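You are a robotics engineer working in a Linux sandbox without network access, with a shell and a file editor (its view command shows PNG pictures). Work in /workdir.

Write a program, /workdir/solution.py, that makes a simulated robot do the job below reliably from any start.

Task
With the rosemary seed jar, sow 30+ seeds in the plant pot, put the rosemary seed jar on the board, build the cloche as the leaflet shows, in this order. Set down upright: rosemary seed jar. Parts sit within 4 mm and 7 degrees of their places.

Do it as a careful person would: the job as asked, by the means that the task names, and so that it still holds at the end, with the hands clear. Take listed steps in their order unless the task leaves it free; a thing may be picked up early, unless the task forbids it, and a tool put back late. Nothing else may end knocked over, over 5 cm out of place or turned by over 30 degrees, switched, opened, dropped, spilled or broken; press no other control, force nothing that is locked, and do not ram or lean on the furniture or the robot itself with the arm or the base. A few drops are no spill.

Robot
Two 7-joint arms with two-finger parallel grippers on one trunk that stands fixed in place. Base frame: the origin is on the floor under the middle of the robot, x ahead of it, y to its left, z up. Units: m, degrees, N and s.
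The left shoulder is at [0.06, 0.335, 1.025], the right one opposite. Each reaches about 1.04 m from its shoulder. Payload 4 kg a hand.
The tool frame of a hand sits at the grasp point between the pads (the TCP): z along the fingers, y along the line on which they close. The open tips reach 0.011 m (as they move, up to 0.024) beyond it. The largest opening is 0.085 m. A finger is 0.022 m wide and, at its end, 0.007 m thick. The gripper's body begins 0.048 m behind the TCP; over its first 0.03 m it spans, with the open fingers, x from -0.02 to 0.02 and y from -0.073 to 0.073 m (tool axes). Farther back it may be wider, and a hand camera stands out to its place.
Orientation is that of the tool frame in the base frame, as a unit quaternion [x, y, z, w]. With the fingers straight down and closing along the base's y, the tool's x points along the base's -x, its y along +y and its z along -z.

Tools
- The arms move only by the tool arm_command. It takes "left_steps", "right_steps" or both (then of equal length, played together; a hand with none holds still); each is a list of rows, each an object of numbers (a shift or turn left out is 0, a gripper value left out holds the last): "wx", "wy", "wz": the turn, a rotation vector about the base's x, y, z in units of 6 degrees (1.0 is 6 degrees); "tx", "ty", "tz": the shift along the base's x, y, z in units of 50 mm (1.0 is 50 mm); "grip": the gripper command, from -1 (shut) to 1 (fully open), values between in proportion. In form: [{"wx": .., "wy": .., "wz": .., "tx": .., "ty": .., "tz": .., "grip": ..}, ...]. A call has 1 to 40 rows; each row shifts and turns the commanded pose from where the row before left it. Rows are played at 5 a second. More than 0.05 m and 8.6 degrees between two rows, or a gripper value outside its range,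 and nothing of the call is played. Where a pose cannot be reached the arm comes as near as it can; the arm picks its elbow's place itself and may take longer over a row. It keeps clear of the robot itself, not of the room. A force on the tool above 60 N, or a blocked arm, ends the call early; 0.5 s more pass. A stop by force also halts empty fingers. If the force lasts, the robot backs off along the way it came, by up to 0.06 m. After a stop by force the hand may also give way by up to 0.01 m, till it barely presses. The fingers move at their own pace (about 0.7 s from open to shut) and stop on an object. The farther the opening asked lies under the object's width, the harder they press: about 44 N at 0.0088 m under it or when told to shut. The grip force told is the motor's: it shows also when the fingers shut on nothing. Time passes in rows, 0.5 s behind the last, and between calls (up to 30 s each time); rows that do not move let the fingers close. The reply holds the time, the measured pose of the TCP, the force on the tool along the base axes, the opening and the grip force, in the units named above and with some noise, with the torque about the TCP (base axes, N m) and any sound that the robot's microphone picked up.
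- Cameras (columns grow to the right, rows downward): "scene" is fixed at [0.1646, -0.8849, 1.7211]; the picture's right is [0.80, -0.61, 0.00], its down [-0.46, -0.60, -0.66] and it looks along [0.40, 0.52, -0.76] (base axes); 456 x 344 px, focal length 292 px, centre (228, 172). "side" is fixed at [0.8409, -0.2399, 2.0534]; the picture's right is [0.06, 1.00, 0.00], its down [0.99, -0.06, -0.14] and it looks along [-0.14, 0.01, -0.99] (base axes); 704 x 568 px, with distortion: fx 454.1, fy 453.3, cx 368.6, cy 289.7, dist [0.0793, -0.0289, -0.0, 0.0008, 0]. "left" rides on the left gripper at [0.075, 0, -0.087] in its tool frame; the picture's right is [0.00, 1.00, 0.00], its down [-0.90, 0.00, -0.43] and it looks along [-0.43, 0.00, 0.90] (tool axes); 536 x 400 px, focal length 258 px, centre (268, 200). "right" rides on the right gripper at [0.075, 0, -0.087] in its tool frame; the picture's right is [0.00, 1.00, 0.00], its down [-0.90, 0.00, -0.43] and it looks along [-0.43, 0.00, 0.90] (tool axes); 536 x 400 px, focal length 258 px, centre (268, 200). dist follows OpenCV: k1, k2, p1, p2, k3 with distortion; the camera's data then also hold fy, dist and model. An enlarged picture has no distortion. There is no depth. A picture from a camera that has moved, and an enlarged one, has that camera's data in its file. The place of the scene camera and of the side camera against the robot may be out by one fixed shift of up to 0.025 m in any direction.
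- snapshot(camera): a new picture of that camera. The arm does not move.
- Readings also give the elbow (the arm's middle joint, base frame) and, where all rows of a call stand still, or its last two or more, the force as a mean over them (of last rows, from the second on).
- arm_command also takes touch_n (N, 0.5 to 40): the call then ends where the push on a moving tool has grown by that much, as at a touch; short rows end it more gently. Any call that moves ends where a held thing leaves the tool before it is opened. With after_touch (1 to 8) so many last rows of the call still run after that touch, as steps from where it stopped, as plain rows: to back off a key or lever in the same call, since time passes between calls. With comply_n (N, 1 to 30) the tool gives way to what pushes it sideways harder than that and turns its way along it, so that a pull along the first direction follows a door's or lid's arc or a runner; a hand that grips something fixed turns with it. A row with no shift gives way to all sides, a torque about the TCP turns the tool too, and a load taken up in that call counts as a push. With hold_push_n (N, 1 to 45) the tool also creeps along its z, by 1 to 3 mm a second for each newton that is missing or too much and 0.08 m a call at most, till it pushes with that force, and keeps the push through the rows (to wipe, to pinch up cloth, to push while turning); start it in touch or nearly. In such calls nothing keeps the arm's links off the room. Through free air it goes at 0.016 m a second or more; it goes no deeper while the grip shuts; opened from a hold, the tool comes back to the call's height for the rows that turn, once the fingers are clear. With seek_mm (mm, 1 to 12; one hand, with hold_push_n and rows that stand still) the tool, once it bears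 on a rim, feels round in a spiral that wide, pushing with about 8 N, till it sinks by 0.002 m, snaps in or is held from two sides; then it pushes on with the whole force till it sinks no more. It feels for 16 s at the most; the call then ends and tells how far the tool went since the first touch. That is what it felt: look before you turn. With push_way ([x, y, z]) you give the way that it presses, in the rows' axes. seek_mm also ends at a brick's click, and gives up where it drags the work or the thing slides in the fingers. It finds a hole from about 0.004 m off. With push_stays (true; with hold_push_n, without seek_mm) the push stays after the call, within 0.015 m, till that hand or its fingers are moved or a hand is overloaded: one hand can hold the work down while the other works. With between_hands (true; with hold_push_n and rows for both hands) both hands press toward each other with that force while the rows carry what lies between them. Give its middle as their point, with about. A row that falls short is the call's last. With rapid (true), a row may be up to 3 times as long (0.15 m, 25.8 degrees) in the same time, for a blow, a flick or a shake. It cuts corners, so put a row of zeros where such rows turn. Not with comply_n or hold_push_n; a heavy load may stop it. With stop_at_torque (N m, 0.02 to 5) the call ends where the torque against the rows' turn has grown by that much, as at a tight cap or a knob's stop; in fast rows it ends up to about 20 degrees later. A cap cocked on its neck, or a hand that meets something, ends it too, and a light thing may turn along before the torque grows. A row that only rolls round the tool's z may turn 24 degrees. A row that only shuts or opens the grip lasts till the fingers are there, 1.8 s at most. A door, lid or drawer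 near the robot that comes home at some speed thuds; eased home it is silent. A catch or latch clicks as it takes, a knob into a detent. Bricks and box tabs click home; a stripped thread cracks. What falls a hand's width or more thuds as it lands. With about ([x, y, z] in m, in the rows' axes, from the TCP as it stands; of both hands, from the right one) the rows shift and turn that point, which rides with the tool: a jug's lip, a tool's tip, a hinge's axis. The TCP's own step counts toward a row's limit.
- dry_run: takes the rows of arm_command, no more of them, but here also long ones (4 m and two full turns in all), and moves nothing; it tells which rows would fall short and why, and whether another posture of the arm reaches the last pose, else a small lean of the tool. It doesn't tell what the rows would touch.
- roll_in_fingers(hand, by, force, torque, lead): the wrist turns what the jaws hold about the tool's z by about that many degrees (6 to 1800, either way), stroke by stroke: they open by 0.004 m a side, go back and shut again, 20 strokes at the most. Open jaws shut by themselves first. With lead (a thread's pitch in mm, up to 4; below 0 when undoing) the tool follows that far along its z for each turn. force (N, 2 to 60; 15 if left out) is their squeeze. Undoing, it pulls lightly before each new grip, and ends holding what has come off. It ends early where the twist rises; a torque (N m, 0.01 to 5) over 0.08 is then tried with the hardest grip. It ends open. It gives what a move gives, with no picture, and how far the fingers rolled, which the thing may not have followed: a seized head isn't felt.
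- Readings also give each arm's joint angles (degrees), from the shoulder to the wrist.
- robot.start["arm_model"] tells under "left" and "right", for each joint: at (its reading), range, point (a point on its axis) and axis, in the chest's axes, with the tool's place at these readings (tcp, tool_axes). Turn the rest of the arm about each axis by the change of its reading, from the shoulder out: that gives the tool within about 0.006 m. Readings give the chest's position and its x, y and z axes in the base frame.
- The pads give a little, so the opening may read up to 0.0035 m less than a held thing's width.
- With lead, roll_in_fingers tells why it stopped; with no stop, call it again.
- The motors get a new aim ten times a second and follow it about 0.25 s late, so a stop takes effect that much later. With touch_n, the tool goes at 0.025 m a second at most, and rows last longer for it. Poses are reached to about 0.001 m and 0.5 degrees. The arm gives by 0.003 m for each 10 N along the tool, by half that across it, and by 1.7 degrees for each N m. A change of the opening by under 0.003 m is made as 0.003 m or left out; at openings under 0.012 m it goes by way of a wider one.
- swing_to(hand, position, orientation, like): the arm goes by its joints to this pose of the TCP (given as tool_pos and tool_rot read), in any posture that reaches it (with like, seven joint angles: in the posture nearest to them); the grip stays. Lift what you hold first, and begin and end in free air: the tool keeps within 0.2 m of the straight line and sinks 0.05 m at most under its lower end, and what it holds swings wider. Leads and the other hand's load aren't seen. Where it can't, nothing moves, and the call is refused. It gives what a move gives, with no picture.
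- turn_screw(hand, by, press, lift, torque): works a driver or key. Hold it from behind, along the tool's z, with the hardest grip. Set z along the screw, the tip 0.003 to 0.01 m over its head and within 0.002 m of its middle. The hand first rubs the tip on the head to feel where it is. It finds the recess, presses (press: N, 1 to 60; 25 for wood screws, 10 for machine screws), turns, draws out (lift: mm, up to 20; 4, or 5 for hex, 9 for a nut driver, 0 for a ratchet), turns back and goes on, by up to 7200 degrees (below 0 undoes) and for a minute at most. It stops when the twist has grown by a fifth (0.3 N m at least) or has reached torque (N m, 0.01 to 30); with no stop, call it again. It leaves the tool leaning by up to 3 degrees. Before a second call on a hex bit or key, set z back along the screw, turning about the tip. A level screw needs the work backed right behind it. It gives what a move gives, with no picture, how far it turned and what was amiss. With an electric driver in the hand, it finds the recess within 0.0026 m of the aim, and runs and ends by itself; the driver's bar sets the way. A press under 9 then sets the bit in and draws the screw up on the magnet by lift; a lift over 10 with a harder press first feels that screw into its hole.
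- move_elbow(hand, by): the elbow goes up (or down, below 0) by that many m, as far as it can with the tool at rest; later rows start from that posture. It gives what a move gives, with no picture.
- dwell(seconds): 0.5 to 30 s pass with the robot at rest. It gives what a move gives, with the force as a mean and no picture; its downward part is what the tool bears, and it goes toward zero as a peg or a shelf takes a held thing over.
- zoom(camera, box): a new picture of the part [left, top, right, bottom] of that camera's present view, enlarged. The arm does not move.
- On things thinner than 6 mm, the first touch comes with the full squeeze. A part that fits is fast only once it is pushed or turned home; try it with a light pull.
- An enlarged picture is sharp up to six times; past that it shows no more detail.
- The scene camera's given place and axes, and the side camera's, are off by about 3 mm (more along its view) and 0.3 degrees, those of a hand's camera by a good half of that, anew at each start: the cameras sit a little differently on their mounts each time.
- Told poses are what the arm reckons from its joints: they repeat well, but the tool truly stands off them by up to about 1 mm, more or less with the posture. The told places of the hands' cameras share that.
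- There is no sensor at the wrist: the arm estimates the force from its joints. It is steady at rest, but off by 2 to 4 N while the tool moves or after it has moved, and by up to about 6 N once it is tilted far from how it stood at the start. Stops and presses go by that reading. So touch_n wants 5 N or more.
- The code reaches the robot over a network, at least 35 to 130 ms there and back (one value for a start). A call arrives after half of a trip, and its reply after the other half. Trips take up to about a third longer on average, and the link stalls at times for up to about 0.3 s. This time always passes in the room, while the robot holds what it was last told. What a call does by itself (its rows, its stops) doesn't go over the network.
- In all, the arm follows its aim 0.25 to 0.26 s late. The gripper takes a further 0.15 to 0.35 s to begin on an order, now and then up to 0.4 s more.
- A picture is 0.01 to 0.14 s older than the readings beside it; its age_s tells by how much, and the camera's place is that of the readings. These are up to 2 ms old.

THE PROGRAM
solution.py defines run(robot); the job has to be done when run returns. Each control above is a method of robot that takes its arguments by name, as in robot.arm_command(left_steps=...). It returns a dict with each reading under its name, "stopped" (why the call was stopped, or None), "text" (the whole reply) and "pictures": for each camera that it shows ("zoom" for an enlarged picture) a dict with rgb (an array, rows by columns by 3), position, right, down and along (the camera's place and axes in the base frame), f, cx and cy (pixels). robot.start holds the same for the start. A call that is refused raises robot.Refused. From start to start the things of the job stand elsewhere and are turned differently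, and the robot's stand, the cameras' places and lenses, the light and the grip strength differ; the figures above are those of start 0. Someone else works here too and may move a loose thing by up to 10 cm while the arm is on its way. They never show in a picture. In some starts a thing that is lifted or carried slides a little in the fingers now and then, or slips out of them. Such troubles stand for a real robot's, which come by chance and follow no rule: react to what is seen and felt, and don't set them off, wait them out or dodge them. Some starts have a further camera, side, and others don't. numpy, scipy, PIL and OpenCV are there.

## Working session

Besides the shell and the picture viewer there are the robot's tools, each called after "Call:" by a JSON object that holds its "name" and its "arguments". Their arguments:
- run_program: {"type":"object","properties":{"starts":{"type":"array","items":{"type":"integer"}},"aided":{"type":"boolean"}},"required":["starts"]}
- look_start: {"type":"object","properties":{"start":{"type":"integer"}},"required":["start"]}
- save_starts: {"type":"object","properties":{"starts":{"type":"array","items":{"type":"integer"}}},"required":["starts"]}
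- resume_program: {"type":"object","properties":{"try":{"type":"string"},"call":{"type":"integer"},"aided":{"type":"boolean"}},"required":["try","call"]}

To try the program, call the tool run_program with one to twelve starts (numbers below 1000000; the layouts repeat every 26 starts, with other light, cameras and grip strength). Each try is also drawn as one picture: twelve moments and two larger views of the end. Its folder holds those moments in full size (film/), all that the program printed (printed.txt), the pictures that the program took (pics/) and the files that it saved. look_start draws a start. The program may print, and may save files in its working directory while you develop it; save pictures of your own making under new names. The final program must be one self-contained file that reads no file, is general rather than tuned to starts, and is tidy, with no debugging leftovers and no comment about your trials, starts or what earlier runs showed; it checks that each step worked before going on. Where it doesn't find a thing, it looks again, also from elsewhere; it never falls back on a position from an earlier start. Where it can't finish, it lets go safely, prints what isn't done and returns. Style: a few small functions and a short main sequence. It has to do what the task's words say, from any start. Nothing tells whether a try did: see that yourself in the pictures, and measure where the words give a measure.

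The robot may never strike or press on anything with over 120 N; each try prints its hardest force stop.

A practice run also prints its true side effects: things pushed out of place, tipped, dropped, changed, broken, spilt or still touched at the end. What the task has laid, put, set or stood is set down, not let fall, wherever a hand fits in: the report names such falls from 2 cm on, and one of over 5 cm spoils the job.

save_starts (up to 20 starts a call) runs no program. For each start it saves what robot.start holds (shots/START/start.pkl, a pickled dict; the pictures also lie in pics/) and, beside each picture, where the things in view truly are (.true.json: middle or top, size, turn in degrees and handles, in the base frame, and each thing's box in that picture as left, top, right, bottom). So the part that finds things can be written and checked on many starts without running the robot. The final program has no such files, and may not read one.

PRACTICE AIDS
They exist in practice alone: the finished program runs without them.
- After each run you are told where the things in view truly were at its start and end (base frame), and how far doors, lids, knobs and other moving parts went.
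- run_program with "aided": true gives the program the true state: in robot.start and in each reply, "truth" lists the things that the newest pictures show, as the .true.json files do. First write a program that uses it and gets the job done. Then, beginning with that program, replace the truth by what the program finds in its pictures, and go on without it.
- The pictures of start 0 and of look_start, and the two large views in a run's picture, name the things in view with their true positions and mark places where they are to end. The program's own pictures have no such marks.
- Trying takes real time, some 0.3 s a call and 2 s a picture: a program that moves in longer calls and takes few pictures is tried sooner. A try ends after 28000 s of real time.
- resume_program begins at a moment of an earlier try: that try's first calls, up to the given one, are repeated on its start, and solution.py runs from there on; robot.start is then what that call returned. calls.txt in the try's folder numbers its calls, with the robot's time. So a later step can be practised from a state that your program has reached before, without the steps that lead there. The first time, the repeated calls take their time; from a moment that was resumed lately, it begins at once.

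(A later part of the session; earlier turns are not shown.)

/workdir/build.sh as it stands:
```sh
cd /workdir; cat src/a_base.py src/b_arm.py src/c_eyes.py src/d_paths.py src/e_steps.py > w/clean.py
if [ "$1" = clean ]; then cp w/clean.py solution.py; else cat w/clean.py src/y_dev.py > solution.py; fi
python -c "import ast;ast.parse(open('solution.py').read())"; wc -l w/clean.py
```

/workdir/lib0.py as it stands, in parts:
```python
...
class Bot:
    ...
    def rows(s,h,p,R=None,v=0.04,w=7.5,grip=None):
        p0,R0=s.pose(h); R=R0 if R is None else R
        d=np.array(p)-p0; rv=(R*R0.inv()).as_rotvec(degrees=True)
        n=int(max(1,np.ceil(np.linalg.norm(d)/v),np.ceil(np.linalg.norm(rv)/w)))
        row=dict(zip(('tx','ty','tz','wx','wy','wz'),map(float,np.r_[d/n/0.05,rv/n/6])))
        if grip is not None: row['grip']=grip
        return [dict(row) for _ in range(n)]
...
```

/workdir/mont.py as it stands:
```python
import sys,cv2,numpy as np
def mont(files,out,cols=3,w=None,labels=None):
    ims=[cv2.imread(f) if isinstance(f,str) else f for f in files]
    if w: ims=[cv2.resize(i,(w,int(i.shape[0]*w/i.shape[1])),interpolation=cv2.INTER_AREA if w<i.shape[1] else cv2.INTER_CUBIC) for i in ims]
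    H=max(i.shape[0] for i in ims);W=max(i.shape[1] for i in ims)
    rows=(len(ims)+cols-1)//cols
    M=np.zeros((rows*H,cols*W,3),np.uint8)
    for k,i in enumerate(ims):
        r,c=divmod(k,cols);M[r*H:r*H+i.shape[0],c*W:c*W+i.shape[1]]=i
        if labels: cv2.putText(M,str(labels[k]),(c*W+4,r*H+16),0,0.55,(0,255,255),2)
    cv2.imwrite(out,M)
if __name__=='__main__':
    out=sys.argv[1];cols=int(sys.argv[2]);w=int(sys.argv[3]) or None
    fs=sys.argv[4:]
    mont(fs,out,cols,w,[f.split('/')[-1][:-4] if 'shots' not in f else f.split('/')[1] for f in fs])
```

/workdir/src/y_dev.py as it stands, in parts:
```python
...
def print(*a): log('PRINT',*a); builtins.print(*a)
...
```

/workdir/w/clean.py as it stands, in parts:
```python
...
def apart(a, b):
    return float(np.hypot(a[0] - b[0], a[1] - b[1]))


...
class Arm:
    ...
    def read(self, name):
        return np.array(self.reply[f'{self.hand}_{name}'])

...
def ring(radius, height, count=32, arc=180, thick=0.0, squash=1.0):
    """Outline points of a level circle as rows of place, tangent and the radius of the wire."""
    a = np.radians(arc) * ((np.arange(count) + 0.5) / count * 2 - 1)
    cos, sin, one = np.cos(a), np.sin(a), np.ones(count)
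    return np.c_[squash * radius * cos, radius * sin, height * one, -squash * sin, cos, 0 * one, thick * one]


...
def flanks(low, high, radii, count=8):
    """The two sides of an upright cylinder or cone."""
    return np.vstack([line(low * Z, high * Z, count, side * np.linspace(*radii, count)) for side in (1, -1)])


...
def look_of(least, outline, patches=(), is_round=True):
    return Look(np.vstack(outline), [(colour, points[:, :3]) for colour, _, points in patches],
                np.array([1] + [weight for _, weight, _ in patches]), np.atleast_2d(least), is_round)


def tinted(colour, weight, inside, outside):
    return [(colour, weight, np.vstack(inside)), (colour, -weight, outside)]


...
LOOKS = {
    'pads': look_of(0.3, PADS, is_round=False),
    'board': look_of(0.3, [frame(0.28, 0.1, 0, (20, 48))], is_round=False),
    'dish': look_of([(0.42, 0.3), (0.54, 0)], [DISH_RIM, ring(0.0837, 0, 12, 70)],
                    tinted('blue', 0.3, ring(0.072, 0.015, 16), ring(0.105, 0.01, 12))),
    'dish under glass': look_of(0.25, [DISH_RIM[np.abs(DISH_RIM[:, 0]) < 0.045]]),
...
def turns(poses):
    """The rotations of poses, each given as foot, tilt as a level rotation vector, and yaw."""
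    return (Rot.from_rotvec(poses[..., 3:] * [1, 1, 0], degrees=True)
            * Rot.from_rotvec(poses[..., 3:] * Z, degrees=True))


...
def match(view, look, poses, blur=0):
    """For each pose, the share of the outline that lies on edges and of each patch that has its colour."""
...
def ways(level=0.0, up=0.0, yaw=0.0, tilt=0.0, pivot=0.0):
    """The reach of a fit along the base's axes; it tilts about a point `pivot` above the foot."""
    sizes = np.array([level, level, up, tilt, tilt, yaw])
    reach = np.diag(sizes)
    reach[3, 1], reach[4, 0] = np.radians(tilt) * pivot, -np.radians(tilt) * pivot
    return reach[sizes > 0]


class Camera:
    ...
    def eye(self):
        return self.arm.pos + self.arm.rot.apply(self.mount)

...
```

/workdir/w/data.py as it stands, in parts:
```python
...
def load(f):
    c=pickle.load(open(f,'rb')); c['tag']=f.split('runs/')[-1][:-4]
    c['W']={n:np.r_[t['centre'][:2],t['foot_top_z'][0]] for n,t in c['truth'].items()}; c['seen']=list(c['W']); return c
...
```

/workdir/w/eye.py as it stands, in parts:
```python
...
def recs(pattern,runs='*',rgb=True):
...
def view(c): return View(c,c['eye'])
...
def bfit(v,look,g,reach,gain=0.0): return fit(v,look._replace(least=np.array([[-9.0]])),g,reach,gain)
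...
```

View /workdir/w/o.png

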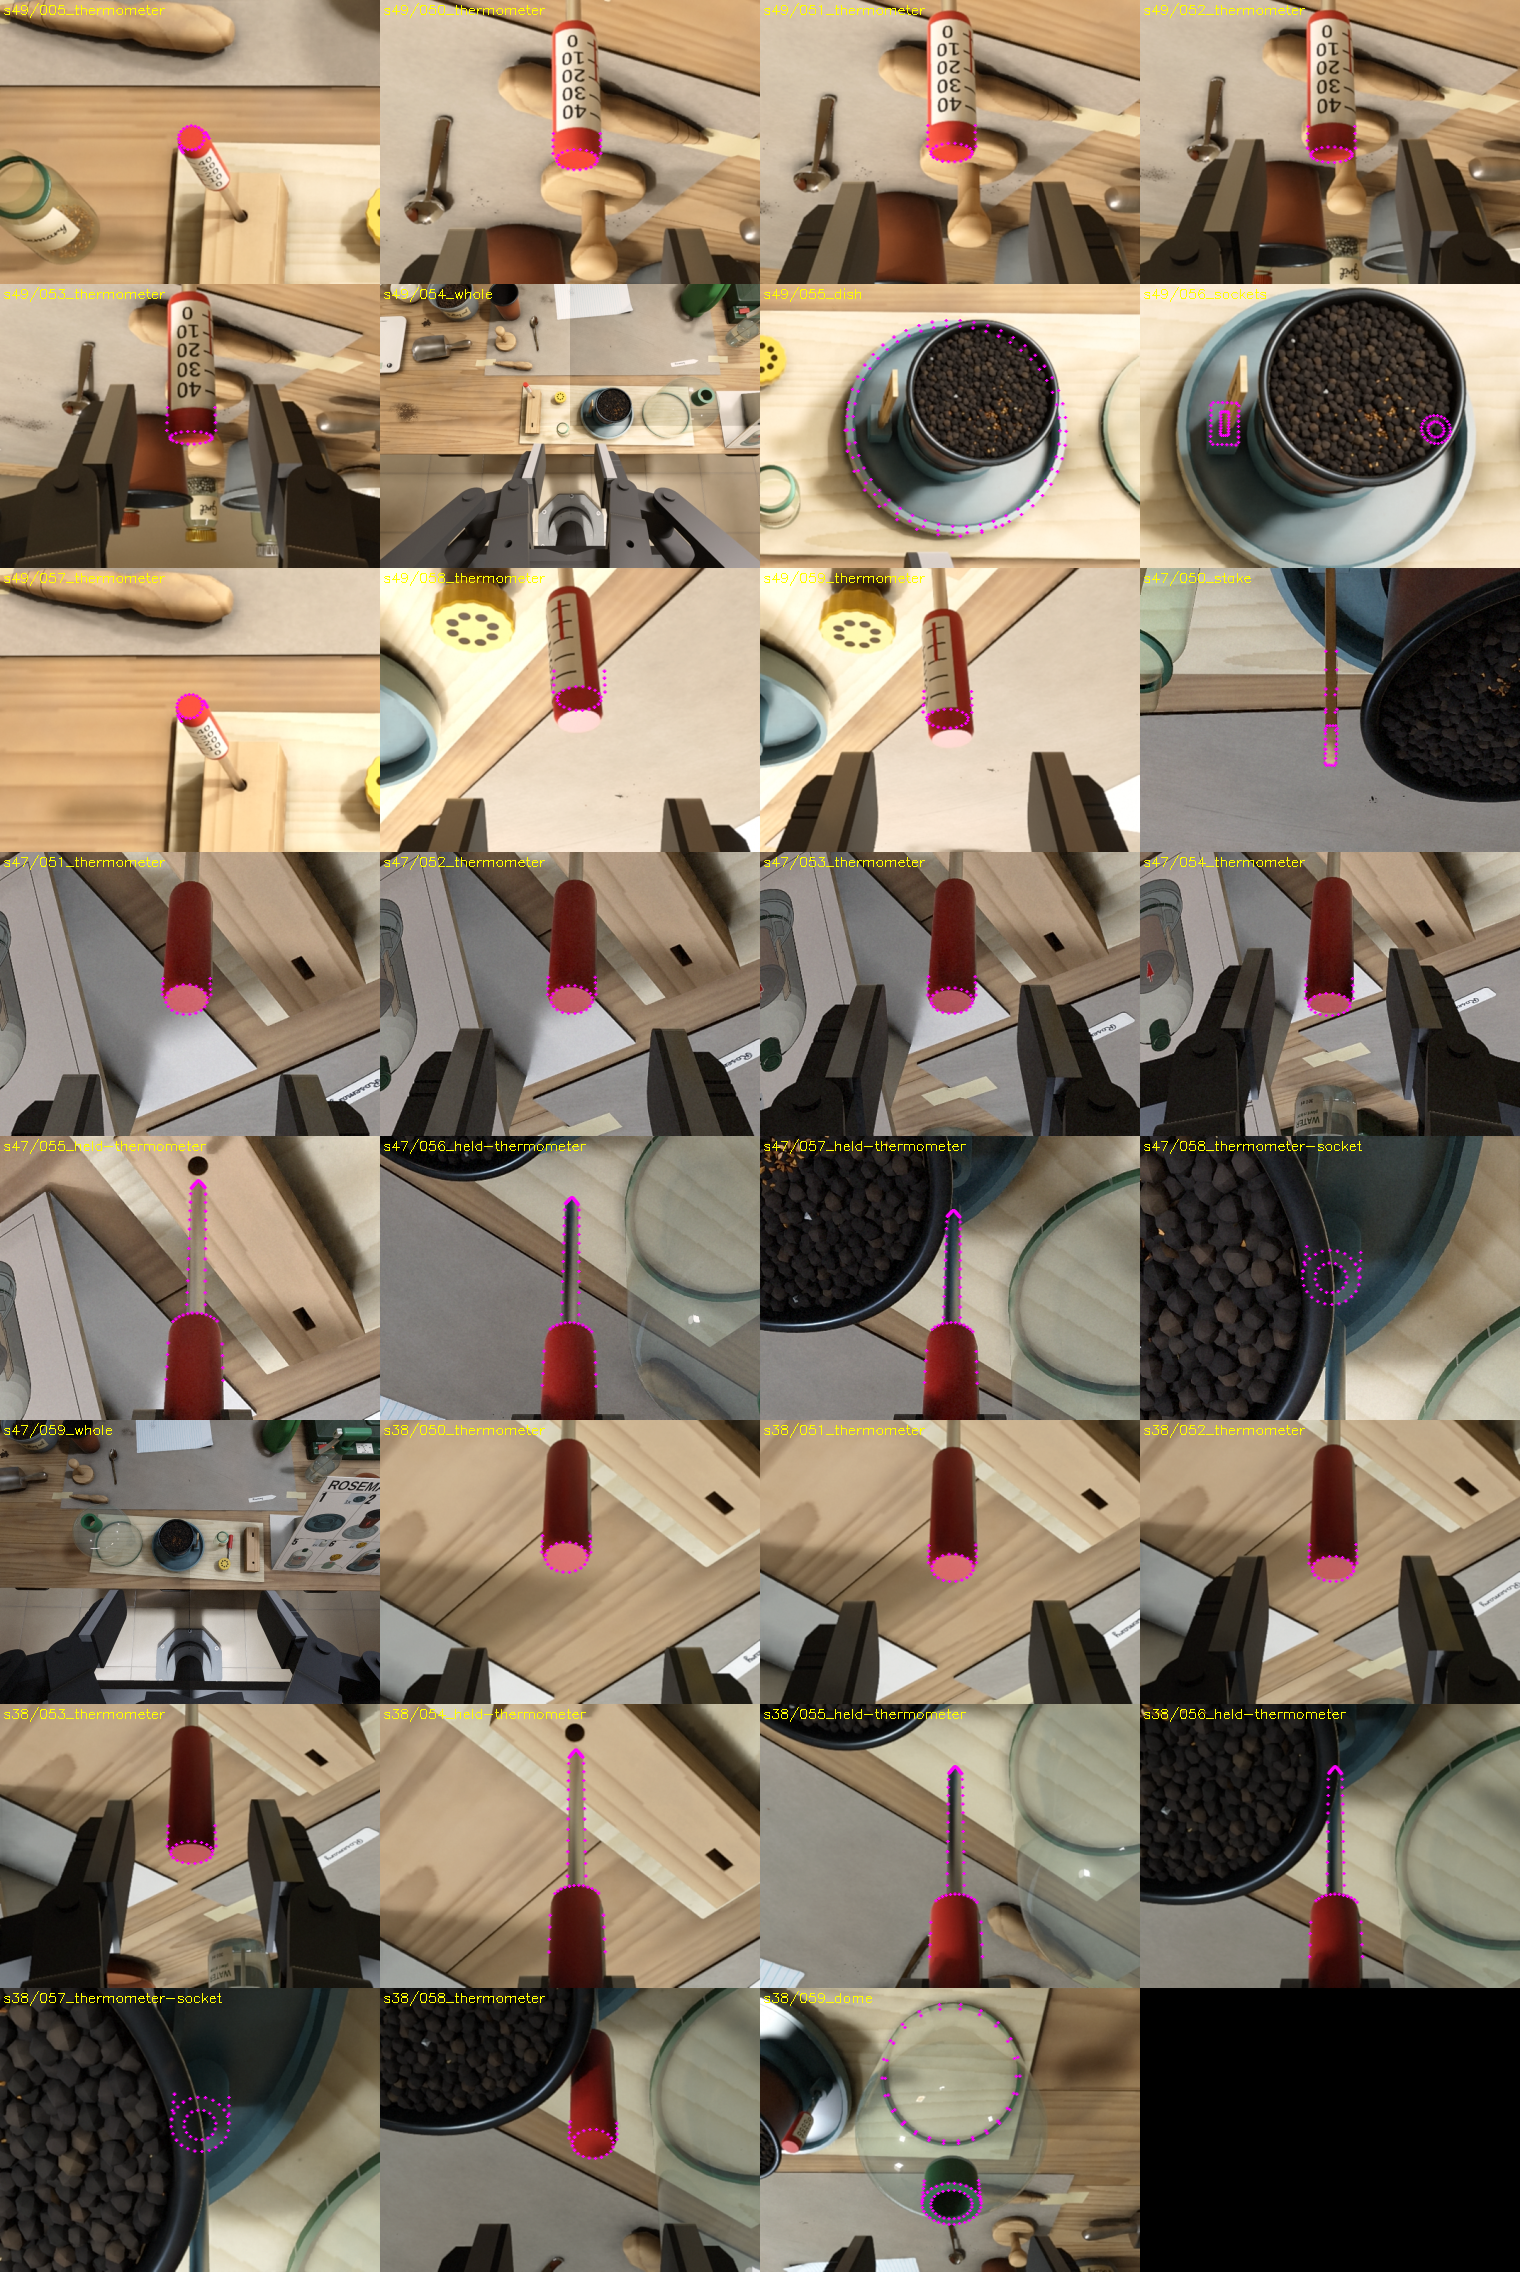

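```bash
cd /workdir && sh build.sh && cat > w/t15.py <<'E'
exec(open('/workdir/w/eye.py').read())
R=[c for c in recs('thermometer','02[012]*') if c['name']=='thermometer' and not c['held']]
def cls(c):
    t=c['truth'].get('thermometer')
    if not t: return False
    return t['tilt']<15 and np.hypot(*(c['guess'][:2]-t['centre'][:2]))<0.02
P=[c for c in R if cls(c)]; N=[c for c in R if not cls(c)]
print(len(P),len(N))
for c in R: c['v']=view(c)
top=ring(0.0058,0.115,20)
def red(w,wt): return tinted('red',w,[ring(0.004,0.115,wt),ring(0.0068,0.111,6,60)],ring(0.012,0.115,12))
V={'old':(LOOKS['thermometer'],0),
 'band':(look_of(0,[top,flanks(0.105,0.114,(0.0068,0.0068),4)],red(0.3,4)),0),
 'head':(look_of(0,[top,flanks(0.075,0.114,(0.0068,0.0068),10),ring(0.0068,0.072,6,60)],red(0.3,4)),6),
 'mid':(look_of(0,[top,flanks(0.095,0.114,(0.0068,0.0068),8)],red(0.3,4)),6),
}
for k in sys.argv[1:]:
    look,tilt=V[k]; rows=[]
    for S in (P,N):
        out=[]
        for c in S:
            reach=c['reach']
            if tilt: reach=np.vstack([reach,ways(0,0,0,tilt,0.115)])
            p=bfit(c['v'],look,c['guess'],reach); s=match(c['v'],look,p[None])[0]
            tp=p[:3]+0.115*turns(p).apply(Z); t=c['truth'].get('thermometer')
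            mid=p[:3]+0.0575*turns(p).apply(Z)
            out.append((s[0],s[1],1000*apart(tp,c['pose']),1000*apart(mid,t['centre']) if t else 0,c['tag'],c['ctx']))
        rows.append(out)
    a=np.array([o[:4] for o in rows[0]]); b=np.array([o[:4] for o in rows[1]])
    print('==',k,'pos outline min/5%/med',np.percentile(a[:,0],[0,5,50]),'red',np.percentile(a[:,1],[0,5,50]),'mid err',np.percentile(a[:,3],[50,90,100]))
    for o in sorted(rows[0])[:4]+[o for o in rows[0] if o[2]>2.5]: print('   P %.2f %.2f %.1f %.1f %s %s'%o)
    for o in sorted(rows[1])[-4:]+sorted([o for o in rows[1] if o[1]>0.5])[-4:]: print('   N %.2f %.2f %.1f %.1f %s %s'%o)
E
(timeout 550 python w/t15.py old head > w/o1.txt 2>&1 &) ; timeout 550 python w/t15.py band mid > w/o2.txt 2>&1; sleep 20; cat w/o1.txt w/o2.txt
```

```text
1109 w/clean.py
221 88
== band pos outline min/5%/med [0.27 0.45 0.59] red [0.6  0.91 1.  ] mid err [ 3.59  5.4  15.14]
   P 0.27 0.60 0.0 15.1 022_s49/059_thermometer close_in
   P 0.32 0.92 1.2 3.9 022_s49/053_thermometer close_in
   P 0.34 0.92 0.0 2.9 022_s50/053_thermometer close_in
   P 0.38 0.97 0.3 1.0 022_s53/050_thermometer close_in
   P 0.51 1.00 11.6 4.4 020_s26/048_thermometer close_in
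   P 0.53 1.00 12.8 8.1 020_s28/074_thermometer close_in
   P 0.52 1.00 12.8 7.4 020_s28/090_thermometer close_in
   P 0.52 1.00 13.0 6.8 020_s28/096_thermometer close_in
   P 0.53 0.97 3.4 3.2 020_s29/054_thermometer close_in
   P 0.79 1.00 6.9 3.0 020_s30/054_thermometer sits
   P 0.65 0.94 7.0 3.1 020_s31/054_thermometer sits
   P 0.62 0.98 6.3 0.5 020_s32/053_thermometer sits
   P 0.73 1.00 7.2 3.7 020_s33/055_thermometer sits
   P 0.77 1.00 6.7 3.0 020_s34/053_thermometer sits
   P 0.56 1.00 6.6 3.5 020_s35/045_thermometer close_in
   P 0.70 1.00 7.7 3.1 020_s35/053_thermometer sits
   P 0.66 1.00 4.9 6.1 020_s36/005_thermometer search
   P 0.69 0.97 6.9 2.9 020_s37/053_thermometer sits
   P 0.67 0.70 7.8 4.1 021_s45/058_thermometer sits
   P 0.46 0.60 12.1 4.7 022_s49/058_thermometer close_in
   N 0.42 0.00 1.7 270.4 020_s28/094_thermometer search
   N 0.43 0.00 1.0 270.7 020_s28/084_thermometer search
   N 0.43 0.00 0.9 271.1 020_s28/056_thermometer search
   N 0.45 0.00 2.9 270.4 020_s28/078_thermometer search
   N 0.29 0.80 0.0 25.0 022_s47/078_thermometer search
   N 0.29 0.76 3.1 105.6 020_s36/062_thermometer search
   N 0.32 0.84 0.2 17.8 022_s47/087_thermometer search
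   N 0.34 0.88 0.2 18.2 022_s47/072_thermometer search
== mid pos outline min/5%/med [0.4  0.58 0.67] red [0.6  0.92 1.  ] mid err [ 1.78  4.22 11.36]
   P 0.40 0.60 13.1 6.9 022_s49/059_thermometer close_in
   P 0.52 0.99 1.2 0.9 022_s49/053_thermometer close_in
   P 0.53 0.90 1.6 1.8 022_s50/053_thermometer close_in
   P 0.54 1.00 1.3 1.1 022_s50/052_thermometer close_in
   P 0.60 1.00 12.4 2.4 020_s26/048_thermometer close_in
   P 0.60 0.97 3.0 3.4 020_s26/050_thermometer close_in
   P 0.59 1.00 2.7 0.9 020_s27/048_thermometer close_in
   P 0.58 0.99 3.5 0.8 020_s27/049_thermometer close_in
   P 0.78 1.00 13.1 3.5 020_s28/074_thermometer close_in
   P 0.78 1.00 13.2 3.0 020_s28/090_thermometer close_in
   P 0.75 1.00 13.2 2.2 020_s28/096_thermometer close_in
   P 0.58 0.97 4.0 1.3 020_s29/054_thermometer close_in
   P 0.71 0.98 2.6 1.2 020_s30/049_thermometer close_in
   P 0.78 1.00 6.9 2.4 020_s30/054_thermometer sits
   P 0.70 0.95 7.1 3.3 020_s31/054_thermometer sits
   P 0.68 0.98 6.7 2.9 020_s32/053_thermometer sits
   P 0.74 1.00 7.2 2.8 020_s33/055_thermometer sits
   P 0.76 1.00 6.7 1.9 020_s34/053_thermometer sits
   P 0.65 1.00 7.0 2.2 020_s35/045_thermometer close_in
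   P 0.69 1.00 7.9 2.4 020_s35/053_thermometer sits
   P 0.66 1.00 4.9 6.1 020_s36/005_thermometer search
   P 0.71 1.00 2.6 1.8 020_s37/048_thermometer close_in
   P 0.76 0.97 6.9 0.7 020_s37/053_thermometer sits
   P 0.71 0.70 7.8 2.7 021_s45/058_thermometer sits
   P 0.63 0.60 12.8 3.6 022_s49/058_thermometer close_in
   P 0.40 0.60 13.1 6.9 022_s49/059_thermometer close_in
   N 0.48 0.00 0.5 269.9 020_s28/056_thermometer search
   N 0.49 0.00 0.9 269.1 020_s28/084_thermometer search
   N 0.50 0.00 2.4 268.9 020_s28/094_thermometer search
   N 0.51 0.00 0.1 271.8 022_s49/096_thermometer search
   N 0.37 0.81 0.5 23.2 022_s47/087_thermometer search
   N 0.37 0.89 25.6 15.1 022_s47/102_thermometer search
   N 0.37 0.80 0.2 20.1 022_s47/078_thermometer search
   N 0.42 0.72 3.7 101.1 020_s36/062_thermometer search
```

```bash
cd /workdir && sleep 100; cat w/o1.txt
```

```text
(no output)
```

```bash
cd /workdir && grep -h "END thermometer" runs/02[012]_start*/log.txt | awk '{gsub(/[\[\]]/,""); printf "%.1f/%s/z%s ", sqrt($5*$5+$6*$6), $NF, $(NF-2)}'; echo; grep -h "END stake" runs/02[012]_start*/log.txt | awk '{gsub(/[\[\]]/,""); printf "%.1f/%s ", sqrt($5*$5+$6*$6), $NF}'; echo; grep -h "END pot" runs/02[012]_start*/log.txt | awk '{gsub(/[\[\]]/,""); printf "%.1f/%s ", sqrt($5*$5+$6*$6), $NF}'; echo; python - <<'E'
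import pickle,glob
c=pickle.load(open(sorted(glob.glob('/workdir/runs/022_start38/*.pkl'))[-1],'rb'))
for k in ('thermometer','dish','pot'): print(c['truth'].get(k))
E
```

```text
3.2/2/z-0 4.3/4/z-1 299.2/5/z-2 3.2/5/z-1 3.2/4/z-1 2.5/3/z-1 1.8/1/z-0 4.3/4/z-1 2.5/3/z-0 2.7/4/z-0 122.3/90/z-9 3.2/4/z-1 311.2/7/z-4 3.2/4/z-1 300.4/5/z-4 3.2/4/z-1 2.8/4/z-1 3.5/3/z-1 2.5/4/z-1 2.7/4/z-1 3.2/4/z-1 312.5/7/z-4 3.2/4/z-1 3.2/4/z-1 4.0/4/z-1 2.7/3/z-0 300.4/4/z-4 3.2/4/z-1 224.4/90/z-10 260.1/106/z-17 2.7/4/z-0 2.5/4/z-1 3.2/5/z-1 3.9/5/z-1 2.9/3/z1 2.1/4/z-1 
0.5/0 1.8/1 2.5/1 1.1/0 0.5/0 0.5/0 1.1/0 185.8/5 1.1/0 0.5/0 1.1/0 1.5/1 139.5/108 0.5/0 180.5/2 0.5/0 0.4/0 2.5/2 1.8/1 1.8/1 0.4/0 190.2/90 0.5/0 1.5/1 1.1/0 0.5/0 180.2/2 1.3/0 0.4/0 1.1/0 0.5/0 0.7/0 1.1/0 1.1/0 1.1/1 0.5/1 
2.2/0 1.4/0 1.0/1 2.2/0 1.4/0 1.0/0 0.0/0 2.0/0 2.2/0 2.2/0 2.2/0 1.0/0 2.2/0 1.0/0 417.7/125 1.0/0 2.2/0 2.0/0 2.2/0 2.2/0 2.0/0 2.0/0 2.2/0 2.2/0 1.4/0 1.4/0 2.0/0 2.2/0 1.0/0 2.2/0 1.0/0 2.2/0 1.4/0 1.4/0 1.4/1 1.4/0 
{'name': 'stem thermometer', 'centre': [0.567, 0.083, 0.872], 'size': [0.014, 0.014, 0.115], 'yaw': 177.0, 'tilt': 4, 'foot_top_z': [0.814, 0.93]}
{'name': 'cloche dish', 'centre': [0.564, 0.021, 0.826], 'size': [0.168, 0.168, 0.037], 'yaw': 89.0, 'tilt': 0, 'foot_top_z': [0.808, 0.845]}
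{'name': 'plant pot', 'centre': [0.565, 0.022, 0.878], 'size': [0.101, 0.101, 0.085], 'yaw': -175.0, 'tilt': 0, 'foot_top_z': [0.835, 0.92]}
```

```bash
cd /workdir && cat w/t14.py; cat w/x1.py; grep -n "pot\|stop\|lower" runs/022_start44/log.txt | cut -c1-170 | head -50
```

```text
exec(open('/workdir/w/eye.py').read())
import os
def squash(c,yaw):
    v=view(c); g=foot(c,'pot'); g[5]=yaw; best=(-1,0)
    for sq in (1,0.985,0.97,0.955,0.94,0.925,0.91):
        look=look_of(0.5,pot_rim(sq)[0],is_round=False)
        rng=np.random.default_rng(0); p=g.copy()
        for s in (0.002,0.001,0.0005,0.0003):
            P=p+np.vstack([np.zeros(6),rng.normal(size=(400,6))*[s,s,s/2,0,0,0]]); sc_=match(v,look,P)[:,0]; p=P[sc_.argmax()]
        best=max(best,(sc_.max(),sq))
    return '%.3f(%.2f)'%best[::-1]
for d in sorted(glob.glob('/workdir/runs/'+sys.argv[1])):
    r=os.path.basename(d); H=recs('held-pot',r); S=[c for c in recs('pot',r) if H and c['tag']>H[-1]['tag'] and 'pot' in c['truth']]
    if not H or not S or 'pot' not in H[0]['truth']: continue
    ty=lambda c: bearing(Rot.from_quat(c['quat']).apply(Y))
    print(r,'grip height',[round(1000*(c['tcp'][2]-c['truth']['pot']['foot_top_z'][0])) for c in H],'held',squash(H[0],ty(H[0])),squash(H[-2],ty(H[-2])),squash(H[-1],ty(H[-1])),'after',squash(S[0],ty(H[-1])),flush=True)

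def look_pot(arm,tag):
    log(tag,'w',arm.read('width'),'ff',arm.read('finger_force'),'F',arm.read('wrist_force'))
    arm.camera.measure('held pot', arm.foot, ways(0.007,0.025,tilt=8,pivot=0.082), bearing(arm.rot.apply(Y)))
    t=D['T'].get('pot'); log('    grip height %.0f'%(1000*(arm.pos[2]-t['foot_top_z'][0])),'foot',t['foot_top_z'][0],'tilt',t['tilt'],'xy',mm((t['centre']-arm.pos)[:2]))
def run(robot):
    robot=Spy(robot); bench=Bench(robot)
    survey(bench,['dish','board','stake','dome','plug','jar','pot'])
    x=bench.at['pot'][0]; k=int(np.argmin(np.abs(np.array([0.924,0.911,0.877,0.936,0.786,0.828])-x)))
    sq=[0.0,0.072,0.068,0.082,0.080,0.079][k]; log('SQUEEZE',sq)
    arm,path=begin(bench,plans_for(bench,'pot')); close_in(bench,arm,'pot',path)
    arm.grip(sq); arm.wait(0.8); arm.hold('pot',bench.at['pot'],Z); look_pot(arm,'closed')
    for i in range(4):
        arm.shift(0.012*Z,step=0.006); arm.wait(0.5); look_pot(arm,'lift%d'%i)
    arm.shift(0.08*Y,step=0.018); arm.wait(0.5); look_pot(arm,'side')
    arm.shift(-0.08*Y,step=0.018); arm.wait(0.5); look_pot(arm,'back')
    for i in range(4):
        arm.shift(-0.012*Z,step=0.004); arm.wait(0.5); look_pot(arm,'down%d'%i)
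    release(bench,arm); arm.wait(2); locate(bench,arm,'pot',at_height(bench.at['pot'],MAT)); rise(arm)
10:   15 c16   see 010_pot 0.71 1.00 d [-0.3 -1.6 0.0] err [1.7 2.4 0.0] 
19:   79 c43   see 018_pot 0.66 0.75 d [-0.3 -2.3 -2.9] err [1.5 0.1 -2.9] 
24:  125 c72 stop: stopped in row 7 (left hand): the force on the tool changed  F [-0.6, 1.6, 4.0] w 0.0391 []
25:  125 c72 lower (True, 'foot 0.8080 aim 0.8030', [-0.6, 1.6, 4.0])
30:  144 c79   see 024_pot 0.64 1.00 d [2.3 2.7 0.0] err [3.8 2.8 -2.9] 
33:  153 c83   see 025_pot 0.69 1.00 d [-0.8 -1.0 0.0] err [3.0 1.7 -2.9] 
34:  156 c85   see 026_pot 0.85 1.00 d [-2.2 -1.6 3.6] err [0.7 0.2 0.7] 
35:  158 c87   see 027_pot 0.85 1.00 d [-0.3 0.1 -0.2] err [0.4 0.3 0.5] 
36:  160 c89   see 028_pot 0.85 1.00 d [0.1 -0.3 -0.3] err [0.5 -0.0 0.1] 
37:  162 c91   see 029_pot 0.77 1.00 d [-0.2 0.3 -0.0] err [0.4 0.2 0.1] 
38:  167 c95 stop: stopped in row 2 (left hand): the held thing left the tool;  F [3.5, 0.1, -0.5] w 0.0768 []
39:  168 c97   NOT 030_held-pot 0.49 0.78 d [2.3 1.5 -8.0] err [-1.9 3.3 1.7] tilt 1.3/0 w 76.8
40:  168 c98   see 031_held-pot 0.64 1.00 d [6.9 0.5 -8.0] err [0.7 1.9 1.7] tilt 0.4/0 w 76.8
41:  171 c100   see 032_held-pot 0.83 1.00 d [2.0 -0.1 -2.6] err [2.0 0.5 -1.2] tilt 1.0/0 w 77.5
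42:  177 c104   see 033_held-pot 0.78 1.00 d [1.7 0.8 -3.5] err [2.7 0.2 -0.2] tilt 1.3/1 w 77.5
49:  181 c118   see 040_held-pot 0.80 1.00 d [0.1 0.2 -0.1] err [2.7 0.3 0.3] tilt 0.1/2 w 77.5
50:  192 c122 lower (False, 'foot 0.8304 aim 0.8300', [2.5, 1.2, 1.2])
51:  192 c123   see 041_held-pot 0.79 1.00 d [1.4 -0.0 3.6] err [1.5 0.8 -1.0] tilt 1.2/0 w 79.2
52:  196 c126   see 042_pot 0.60 1.00 d [6.3 0.0 -3.7] err [7.7 0.7 -3.7] 
53:  196 c126 sits ('pot', False)
55:  202 c129   NOT 043_pot 0.35 1.00 d [-0.6 3.1 0.0] err [0.8 3.9 0.0] 
56:  202 c129 sits ('pot', False)
58:  213 c131   NOT 044_pot 0.37 1.00 d [-0.5 3.2 0.0] err [0.9 3.9 0.0] 
59:  213 c131 sits ('pot', False)
60:  213 c131 PRINT The pot does not sit in its place.
64:  216 c139   NOT 048_pot 0.45 1.00 d [3.4 1.2 0.0] err [3.4 1.2 -3.7] 
65:  216 c140   NOT 049_pot 0.22 1.00 d [-0.0 -4.8 0.0] err [-24.0 15.2 -3.7] 
66:  216 c141   NOT 050_pot 0.14 0.70 d [6.0 -4.6 0.0] err [-38.0 39.4 -3.7] 
67:  216 c142   NOT 051_pot 0.27 0.27 d [-1.8 -2.4 0.0] err [294.2 -262.4 -3.7] 
69:  224 c148   NOT 053_pot 0.38 1.00 d [-1.7 -4.4 0.0] err [2.3 3.6 -3.7] 
70:  224 c149   NOT 054_pot 0.31 1.00 d [-0.8 -2.3 0.0] err [363.2 485.7 -3.7] 
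71:  224 c150   NOT 055_pot 0.20 0.88 d [8.2 0.4 0.0] err [-7.8 44.4 -3.7] 
72:  224 c151   NOT 056_pot 0.24 0.98 d [-11.6 -7.6 0.0] err [392.4 480.4 -3.7] 
74:  231 c157   NOT 058_pot 0.41 1.00 d [0.3 -3.1 0.0] err [4.3 0.9 -3.7] 
75:  231 c158   NOT 059_pot 0.21 0.85 d [4.8 -0.0 0.0] err [-35.2 20.0 -3.7] 
76:  231 c159   NOT 060_pot 0.18 0.56 d [8.1 7.9 0.0] err [-51.9 51.9 -3.7] 
77:  231 c160   NOT 061_pot 0.15 0.99 d [6.1 3.6 0.0] err [-17.9 -8.4 -3.7] 
79:  237 c166   NOT 063_pot 0.44 1.00 d [2.7 -0.3 0.0] err [2.7 3.7 -3.7] 
80:  237 c167   NOT 064_pot 0.34 1.00 d [-0.1 -0.0 0.0] err [351.9 512.0 -3.7] 
81:  237 c168   NOT 065_pot 0.24 0.57 d [1.1 -0.9 0.0] err [-34.9 83.1 -3.7] 
82:  237 c169   NOT 066_pot 0.28 0.79 d [-1.0 -11.8 0.0] err [-17.0 48.2 -3.7] 
84:  256 c176   NOT 068_pot 0.41 1.00 d [2.6 0.1 0.0] err [2.6 4.1 -3.7] 
85:  256 c177   NOT 069_pot 0.22 0.76 d [0.1 -0.6 0.0] err [-3.9 -40.6 -3.7] 
86:  256 c178   NOT 070_pot 0.17 1.00 d [11.7 7.0 0.0] err [-16.3 -9.0 -3.7] 
87:  256 c179   NOT 071_pot 0.14 0.53 d [6.8 -1.3 0.0] err [294.8 -493.3 -3.7] 
88:  256 c179 PRINT Stopped: not found standing: pot. Not done: pot, stake, thermometer, dome, plug.
89:  256 c179 END pot [0.0 2.0] z -0 tilt 0
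```

```bash
cd /workdir && for d in runs/023*; do echo $d; cut -c1-150 $d/log.txt | grep -v "005_\|begin" | tail -9; done; python w/t14.py '022*' 2>&1 | tail -14
```

```text
runs/023_start0
   93 c57   NOT 024_held-pot 0.18 0.79 d [18.3 -7.1 -9.4] err [3.8 -5.9 -7.6] tilt 8.0/1 w 36.0
   93 c57     grip height 44 foot 0.822 tilt 1 xy [11.5 -4.0]
   96 c59 down2 w 0.036 ff 38.1 F [-1.4 -0.4 -2.5]
   96 c60   NOT 025_held-pot 0.18 0.75 d [10.6 -8.1 -6.4] err [0.4 -2.2 -3.7] tilt 6.7/1 w 36.0
   96 c60     grip height 45 foot 0.809 tilt 1 xy [11.3 -4.2]
   99 c62 down3 w 0.0363 ff 39.3 F [-0.4 -0.3  2.9]
   99 c63   NOT 026_held-pot 0.18 0.74 d [-3.8 0.9 1.6] err [-5.7 4.6 2.9] tilt 8.1/0 w 36.3
   99 c63     grip height 44 foot 0.803 tilt 0 xy [10.8 -4.3]
  106 c67   NOT 027_pot 0.16 1.00 d [5.1 6.1 0.1] err [-4.4 -14.6 0.1] 
runs/023_start1
   88 c56   see 024_held-pot 0.79 1.00 d [5.4 -0.8 -1.8] err [1.6 -0.7 -1.3] tilt 2.4/0 w 73.9
   88 c56     grip height 40 foot 0.825 tilt 0 xy [5.7 -0.7]
   91 c58 down2 w 0.0739 ff 8.7 F [ 2.6  1.7 -0.1]
   91 c59   see 025_held-pot 0.78 1.00 d [5.5 -0.9 -1.8] err [1.9 -0.7 -1.5] tilt 2.5/0 w 73.9
   91 c59     grip height 40 foot 0.814 tilt 0 xy [5.5 -0.8]
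   94 c61 down3 w 0.0739 ff 9.4 F [ 4.5 -0.7  1.4]
   94 c62   see 026_held-pot 0.75 1.00 d [5.2 -1.3 -1.6] err [1.6 -0.9 -1.4] tilt 2.2/0 w 73.9
   94 c62     grip height 40 foot 0.803 tilt 0 xy [5.8 -0.8]
  101 c66   see 027_pot 0.84 1.00 d [1.4 -0.3 0.7] err [-0.6 -0.2 0.7] 
runs/023_start12
   75 c55   see 024_held-pot 0.82 1.00 d [-5.3 0.7 -6.0] err [-1.4 -0.2 5.8] tilt 4.4/3 w 80.7
   75 c55     grip height 51 foot 0.815 tilt 3 xy [2.8 0.3]
   78 c57 down2 w 0.0807 ff 1.2 F [ 3.1  0.2 -4.1]
   78 c58   see 025_held-pot 0.81 1.00 d [-5.3 0.7 -6.0] err [-0.6 0.1 5.6] tilt 4.4/3 w 80.7
   78 c58     grip height 50 foot 0.803 tilt 3 xy [2.0 0.0]
   81 c60 down3 w 0.0805 ff 0.6 F [ 3.4  0.9 -1.6]
   81 c61   see 026_held-pot 0.83 1.00 d [-4.9 -0.6 3.3] err [-1.7 -0.3 3.3] tilt 3.0/0 w 80.5
   81 c61     grip height 39 foot 0.803 tilt 0 xy [2.3 -0.2]
   88 c65   see 027_pot 0.85 0.99 d [0.2 -1.1 0.3] err [1.2 -0.5 0.3] 
runs/023_start23
   76 c56     grip height 58 foot 0.808 tilt 12 xy [2.1 0.6]
   79 c58 down2 w 0.0789 ff 1.6 F [-0.9 -1.3 -0.3]
   79 c59   NOT 025_held-pot 0.33 0.88 d [-13.2 0.1 -3.3] err [-3.4 -1.2 14.9] tilt 8.0/12 w 78.9
   79 c59     grip height 56 foot 0.797 tilt 12 xy [2.1 1.0]
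   81 c60 stop: stopped in row 4 (left hand): the held thing left the tool;  F [1.0, -0.4, 3.7] w 0.0789 []
   82 c61 down3 w 0.0783 ff 1.4 F [ 0.4 -0.1  1.9]
   82 c62   see 026_held-pot 0.79 1.00 d [-3.2 -0.3 1.5] err [-2.1 -1.2 2.3] tilt 1.3/0 w 78.3
   82 c62     grip height 39 foot 0.803 tilt 0 xy [4.1 0.9]
   89 c66   see 027_pot 0.84 1.00 d [-1.0 0.2 1.1] err [-0.9 -1.0 1.1] 
runs/023_start24
   88 c58   see 025_held-pot 0.76 1.00 d [-9.1 6.2 -18.2] err [0.4 -0.5 11.4] tilt 8.6/7 w 82.7
   88 c58     grip height 68 foot 0.798 tilt 7 xy [0.2 0.6]
   91 c60 down2 w 0.0823 ff 0.8 F [ 0.5 -1.9 -0.5]
   91 c61   see 026_held-pot 0.75 1.00 d [-3.7 1.8 -9.2] err [-2.0 0.6 3.3] tilt 3.4/0 w 82.3
   91 c61     grip height 51 foot 0.803 tilt 0 xy [3.7 -1.7]
   94 c63 down3 w 0.0823 ff 0.0 F [ 0.6 -2.2  0. ]
   94 c64   see 027_held-pot 0.80 1.00 d [-4.2 1.6 3.0] err [-2.6 0.3 3.6] tilt 3.0/0 w 82.3
   94 c64     grip height 39 foot 0.803 tilt 0 xy [3.7 -1.4]
  101 c68   see 028_pot 0.86 1.00 d [1.2 -0.5 0.3] err [0.6 -1.0 0.3] 
runs/023_start3
   89 c56   see 024_held-pot 0.70 1.00 d [6.3 -7.0 -3.7] err [2.7 -4.0 -3.2] tilt 3.9/0 w 71.9
   89 c56     grip height 40 foot 0.826 tilt 0 xy [3.8 -3.4]
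   92 c58 down2 w 0.0719 ff 11.3 F [ 1.5 -1.1  0.1]
   92 c59   see 025_held-pot 0.71 1.00 d [6.5 -7.4 -3.7] err [2.0 -3.9 -2.9] tilt 4.1/0 w 71.9
   92 c59     grip height 41 foot 0.814 tilt 0 xy [4.7 -3.7]
   95 c61 down3 w 0.0719 ff 11.3 F [-0.1 -3.1  4.1]
   95 c62   see 026_held-pot 0.68 1.00 d [6.1 -7.2 -3.6] err [2.3 -3.7 -2.7] tilt 3.9/0 w 71.9
   95 c62     grip height 41 foot 0.803 tilt 0 xy [4.2 -3.9]
  102 c66   see 027_pot 0.63 1.00 d [2.9 -3.2 -0.4] err [0.7 -2.1 -0.4] 
022_start38 grip height [40, 40, 40, 37] held 0.925(0.73) 0.925(0.69) 0.970(0.69) after 1.000(0.72)
022_start40 grip height [39, 39, 39, 35] held 0.955(0.71) 0.940(0.75) 0.970(0.72) after 1.000(0.88)
022_start44 grip height [49, 49, 49, 53, 54, 49] held 0.910(0.75) 0.940(0.79) 0.925(0.77) after 0.955(0.83)
022_start46 grip height [38, 38, 39, 32] held 0.955(0.74) 0.940(0.74) 0.970(0.71) after 1.000(0.83)
022_start47 grip height [41, 46, 41, 41, 35] held 0.985(0.73) 0.925(0.70) 0.970(0.71) after 1.000(0.83)
022_start49 grip height [40, 40, 41, 36] held 0.940(0.72) 0.940(0.73) 0.940(0.75) after 1.000(0.84)
022_start50 grip height [40, 40, 39, 38] held 0.940(0.78) 0.940(0.72) 0.955(0.72) after 1.000(0.82)
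022_start51 grip height [38, 39, 39, 34] held 0.955(0.77) 0.940(0.75) 0.940(0.70) after 1.000(0.75)
022_start52 grip height [40, 40, 39, 35] held 0.940(0.78) 0.940(0.72) 0.955(0.74) after 1.000(0.87)
022_start53 grip height [40, 40, 41, 37] held 0.940(0.83) 0.925(0.75) 0.955(0.78) after 1.000(0.85)
022_start54 grip height [39, 40, 39, 34] held 0.955(0.70) 0.940(0.75) 0.940(0.66) after 0.970(0.63)
022_start55 grip height [43, 46, 45, 46, 39] held 0.970(0.68) 0.970(0.69) 0.955(0.69) after 1.000(0.83)
```

```bash
cd /workdir && grep -H "left the tool\|PRINT\|MOVED" runs/02[012]_start*/log.txt | grep -v "Done: the" | sed 's#runs/##; s#/log.txt:##; s/stop: stopped in//; s/the held thing left the tool/LEFT/' | cut -c1-140 | awk '{k=$1; c[k]++; if (c[k]<=6) print}'
```

```text
020_start27  162 c94  row 1 (left hand): LEFT;  F [0.1, -1.9, 2.9] w 0.0851 []
020_start27  166 c96  row 3 (left hand): LEFT;  F [1.3, -1.5, 0.0] w 0.0773 []
020_start28  180 c98  row 1 (right hand): LEFT; F [0.4, -0.9, -0.7] w 0.0852 []
020_start28  233 c139  row 5 (right hand): LEFT; F [-0.1, 0.3, 2.6] w 0.0 []
020_start28  242 c148 PRINT Setback: the stake is not in the fingers.
020_start28  242 c150 PRINT the stake is not in the fingers
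020_start28  341 c217 PRINT Setback: the thermometer was moved.
020_start28  386 c234 PRINT Setback: the thermometer was moved.
020_start29  209 c121  row 9 (right hand): LEFT; F [2.2, -3.5, 2.0] w 0.076 []
020_start29  336 c208 MOVED pot [-2.0 1.0 -3.0] yaw 6.0 tilt 0
020_start30  189 c102  row 12 (right hand): LEFT F [0.8, 1.6, -1.2] w 0.0776 []
020_start31  241 c163 MOVED holder [1.0 3.0 0.0] yaw 2.0 tilt 0
020_start31  265 c182 MOVED pot [2.0 2.0 0.0] yaw 3.0 tilt 0
020_start33  225 c133  row 4 (right hand): LEFT; F [-2.3, -0.1, -0.2] w 0.0 ['head pan, tilt: [-0.8, 46.0]']
020_start33  396 c244 PRINT Setback: the plug is not in the fingers.
020_start33  396 c246 PRINT the plug is not in the fingers
020_start33  438 c276 PRINT Setback: the plug is not in the fingers.
020_start33  444 c282 PRINT the plug is not in the fingers
020_start35  289 c184 MOVED pot [1.0 3.0 0.0] yaw 2.0 tilt 0
020_start36  330 c196 PRINT The thermometer does not sit in its place.
020_start36  350 c209 PRINT Setback: the thermometer was moved.
020_start36  378 c223 PRINT Setback: the thermometer was moved.
020_start36  405 c237 PRINT Setback: the thermometer was moved.
020_start36  415 c246 PRINT Stopped: the thermometer could not be put in its place. Not done: thermometer, dome, plug.
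020_start37  196 c112  row 13 (left hand): LEFT; F [4.3, -3.5, 4.0] w 0.0772 []
020_start37  393 c240 PRINT Setback: the plug is not in the fingers.
020_start37  393 c242 PRINT the plug is not in the fingers
020_start37  448 c311 PRINT Stopped: not found standing: dome, plug. Not done: plug.
021_start38  231 c142 MOVED thermometer [1.0 -12.0 0.0] yaw -6.0 tilt 7
021_start38  231 c142 MOVED holder [1.0 -17.0 0.0] yaw -8.0 tilt 0
021_start38  242 c152 PRINT Setback: the socket for the stake is not where it was.
021_start38  342 c213 PRINT Setback: the stake was moved.
021_start38  387 c234 PRINT Setback: the stake was moved.
021_start38  433 c257 PRINT Setback: the stake was moved.
021_start39  204 c129  row 14 (left hand): LEFT; F [1.3, -1.6, 6.0] w 0.0772 []
021_start40  172 c99  row 1 (left hand): LEFT;  F [-2.2, 0.3, 5.5] w 0.0833 []
021_start40  173 c102 PRINT Setback: the pot is not in the fingers.
021_start40  173 c104 PRINT the pot is not in the fingers
021_start40  184 c110 MOVED pot [-15.0 0.0 -1.0] yaw -1.0 tilt 169
021_start40  184 c111 MOVED pot [-22.0 -2.0 9.0] yaw 2.0 tilt 150
021_start40  184 c112 MOVED pot [-19.0 -1.0 -2.0] yaw 0.0 tilt 137
021_start42  168 c121  row 13 (left hand): LEFT; F [-0.4, 0.9, 0.1] w 0.0772 []
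021_start43  197 c119  row 12 (right hand): LEFT F [-1.3, 0.4, 0.1] w 0.0771 []
021_start43  235 c139  row 5 (left hand): LEFT;  F [-1.5, -1.3, -1.3] w 0.0 []
021_start43  236 c140 PRINT Setback: the stake is not in the fingers.
021_start43  236 c140 PRINT the stake is not in the fingers
021_start44  166 c95  row 1 (right hand): LEFT; F [-0.5, -1.9, 0.6] w 0.0775 []
021_start44  346 c209 PRINT Setback: the dome is not in the fingers.
021_start44  346 c211 PRINT the dome is not in the fingers
021_start44  374 c217 MOVED thermometer [1.0 5.0 0.0] yaw 1.0 tilt 3
021_start45  192 c120  row 14 (right hand): LEFT F [-0.8, -2.9, 2.7] w 0.0776 []
021_start46  180 c113  row 13 (left hand): LEFT; F [1.3, 1.7, 3.2] w 0.0772 []
021_start46  359 c229 PRINT Setback: the dome is not in the fingers.
021_start46  359 c231 PRINT the dome is not in the fingers
021_start47  151 c98  row 1 (right hand): LEFT; F [-1.9, 4.0, -4.4] w 0.0775 []
021_start47  212 c143 MOVED thermometer [1.0 -14.0 0.0] yaw -15.0 tilt 7
021_start47  212 c143 MOVED holder [0.0 -19.0 0.0] yaw -9.0 tilt 0
021_start47  248 c181 PRINT Setback: the socket for the stake is not where it was.
021_start47  333 c253 PRINT Stopped: not found standing: dish, stake. Not done: stake, thermometer, dome, plug.
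021_start48  234 c140  row 5 (right hand): LEFT; F [1.3, -0.2, 1.0] w 0.0 []
021_start48  236 c141 PRINT Setback: the stake is not in the fingers.
021_start48  236 c141 PRINT the stake is not in the fingers
021_start48  284 c168  row 6 (left hand): LEFT;  F [-0.7, 0.2, 0.0] w 0.0 []
021_start48  286 c169 PRINT Setback: the stake is not in the fingers.
021_start48  286 c169 PRINT the stake is not in the fingers
021_start49  221 c160  row 13 (left hand): LEFT; F [-0.7, -1.3, 3.6] w 0.0772 []
021_start49  322 c234 PRINT Setback: the dome was moved.
022_start44  167 c95  row 2 (left hand): LEFT;  F [3.5, 0.1, -0.5] w 0.0768 []
022_start44  213 c131 PRINT The pot does not sit in its place.
022_start44  256 c179 PRINT Stopped: not found standing: pot. Not done: pot, stake, thermometer, dome, plug.
022_start46  187 c112  row 13 (left hand): LEFT; F [1.7, 1.3, 4.0] w 0.0772 []
022_start47  164 c98  row 1 (right hand): LEFT; F [-1.2, 4.9, -4.0] w 0.0775 []
022_start47  268 c187 PRINT Setback: the socket for the thermometer is not where it was.
022_start47  304 c197 MOVED plug [-2.0 2.0 0.0] yaw -5.0 tilt 0
022_start47  334 c226 PRINT Setback: the thermometer was moved.
022_start47  397 c260 PRINT Setback: the thermometer was moved.
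022_start47  464 c311 PRINT Stopped: not found standing: thermometer. Not done: thermometer, dome, plug.
022_start49  194 c118  row 13 (left hand): LEFT; F [0.5, -2.4, 5.0] w 0.0767 []
022_start49  259 c163 PRINT Setback: the thermometer was moved.
022_start49  282 c179 PRINT Setback: the thermometer was moved.
022_start49  310 c203 MOVED holder [3.0 3.0 0.0] yaw 2.0 tilt 0
022_start49  322 c212 PRINT Setback: the socket for the thermometer is not where it was.
022_start49  376 c267 PRINT Stopped: not found standing: thermometer. Not done: thermometer, dome, plug.
022_start51  193 c119  row 14 (right hand): LEFT F [0.1, 0.0, 3.5] w 0.0775 []
022_start52  197 c118  row 13 (right hand): LEFT F [-0.2, 1.6, 1.1] w 0.0772 []
022_start53  177 c109  row 13 (left hand): LEFT; F [-0.9, 2.4, 0.5] w 0.0768 []
022_start54  188 c122  row 13 (left hand): LEFT; F [-0.4, -0.2, 5.1] w 0.0773 []
022_start55  185 c96  row 1 (right hand): LEFT; F [1.0, -0.6, 3.0] w 0.0853 []
022_start55  187 c98  row 1 (right hand): LEFT; F [-0.7, -1.0, 3.5] w 0.0809 []
022_start55  359 c209  row 5 (right hand): LEFT; F [-0.9, -0.5, 2.3] w 0.0275 []
022_start55  361 c210 PRINT Setback: the dome has slipped.
022_start55  395 c227 MOVED dome [-29.0 8.0 0.0] yaw 0.0 tilt 0
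022_start55  396 c228 PRINT Setback: the dome was moved.
```

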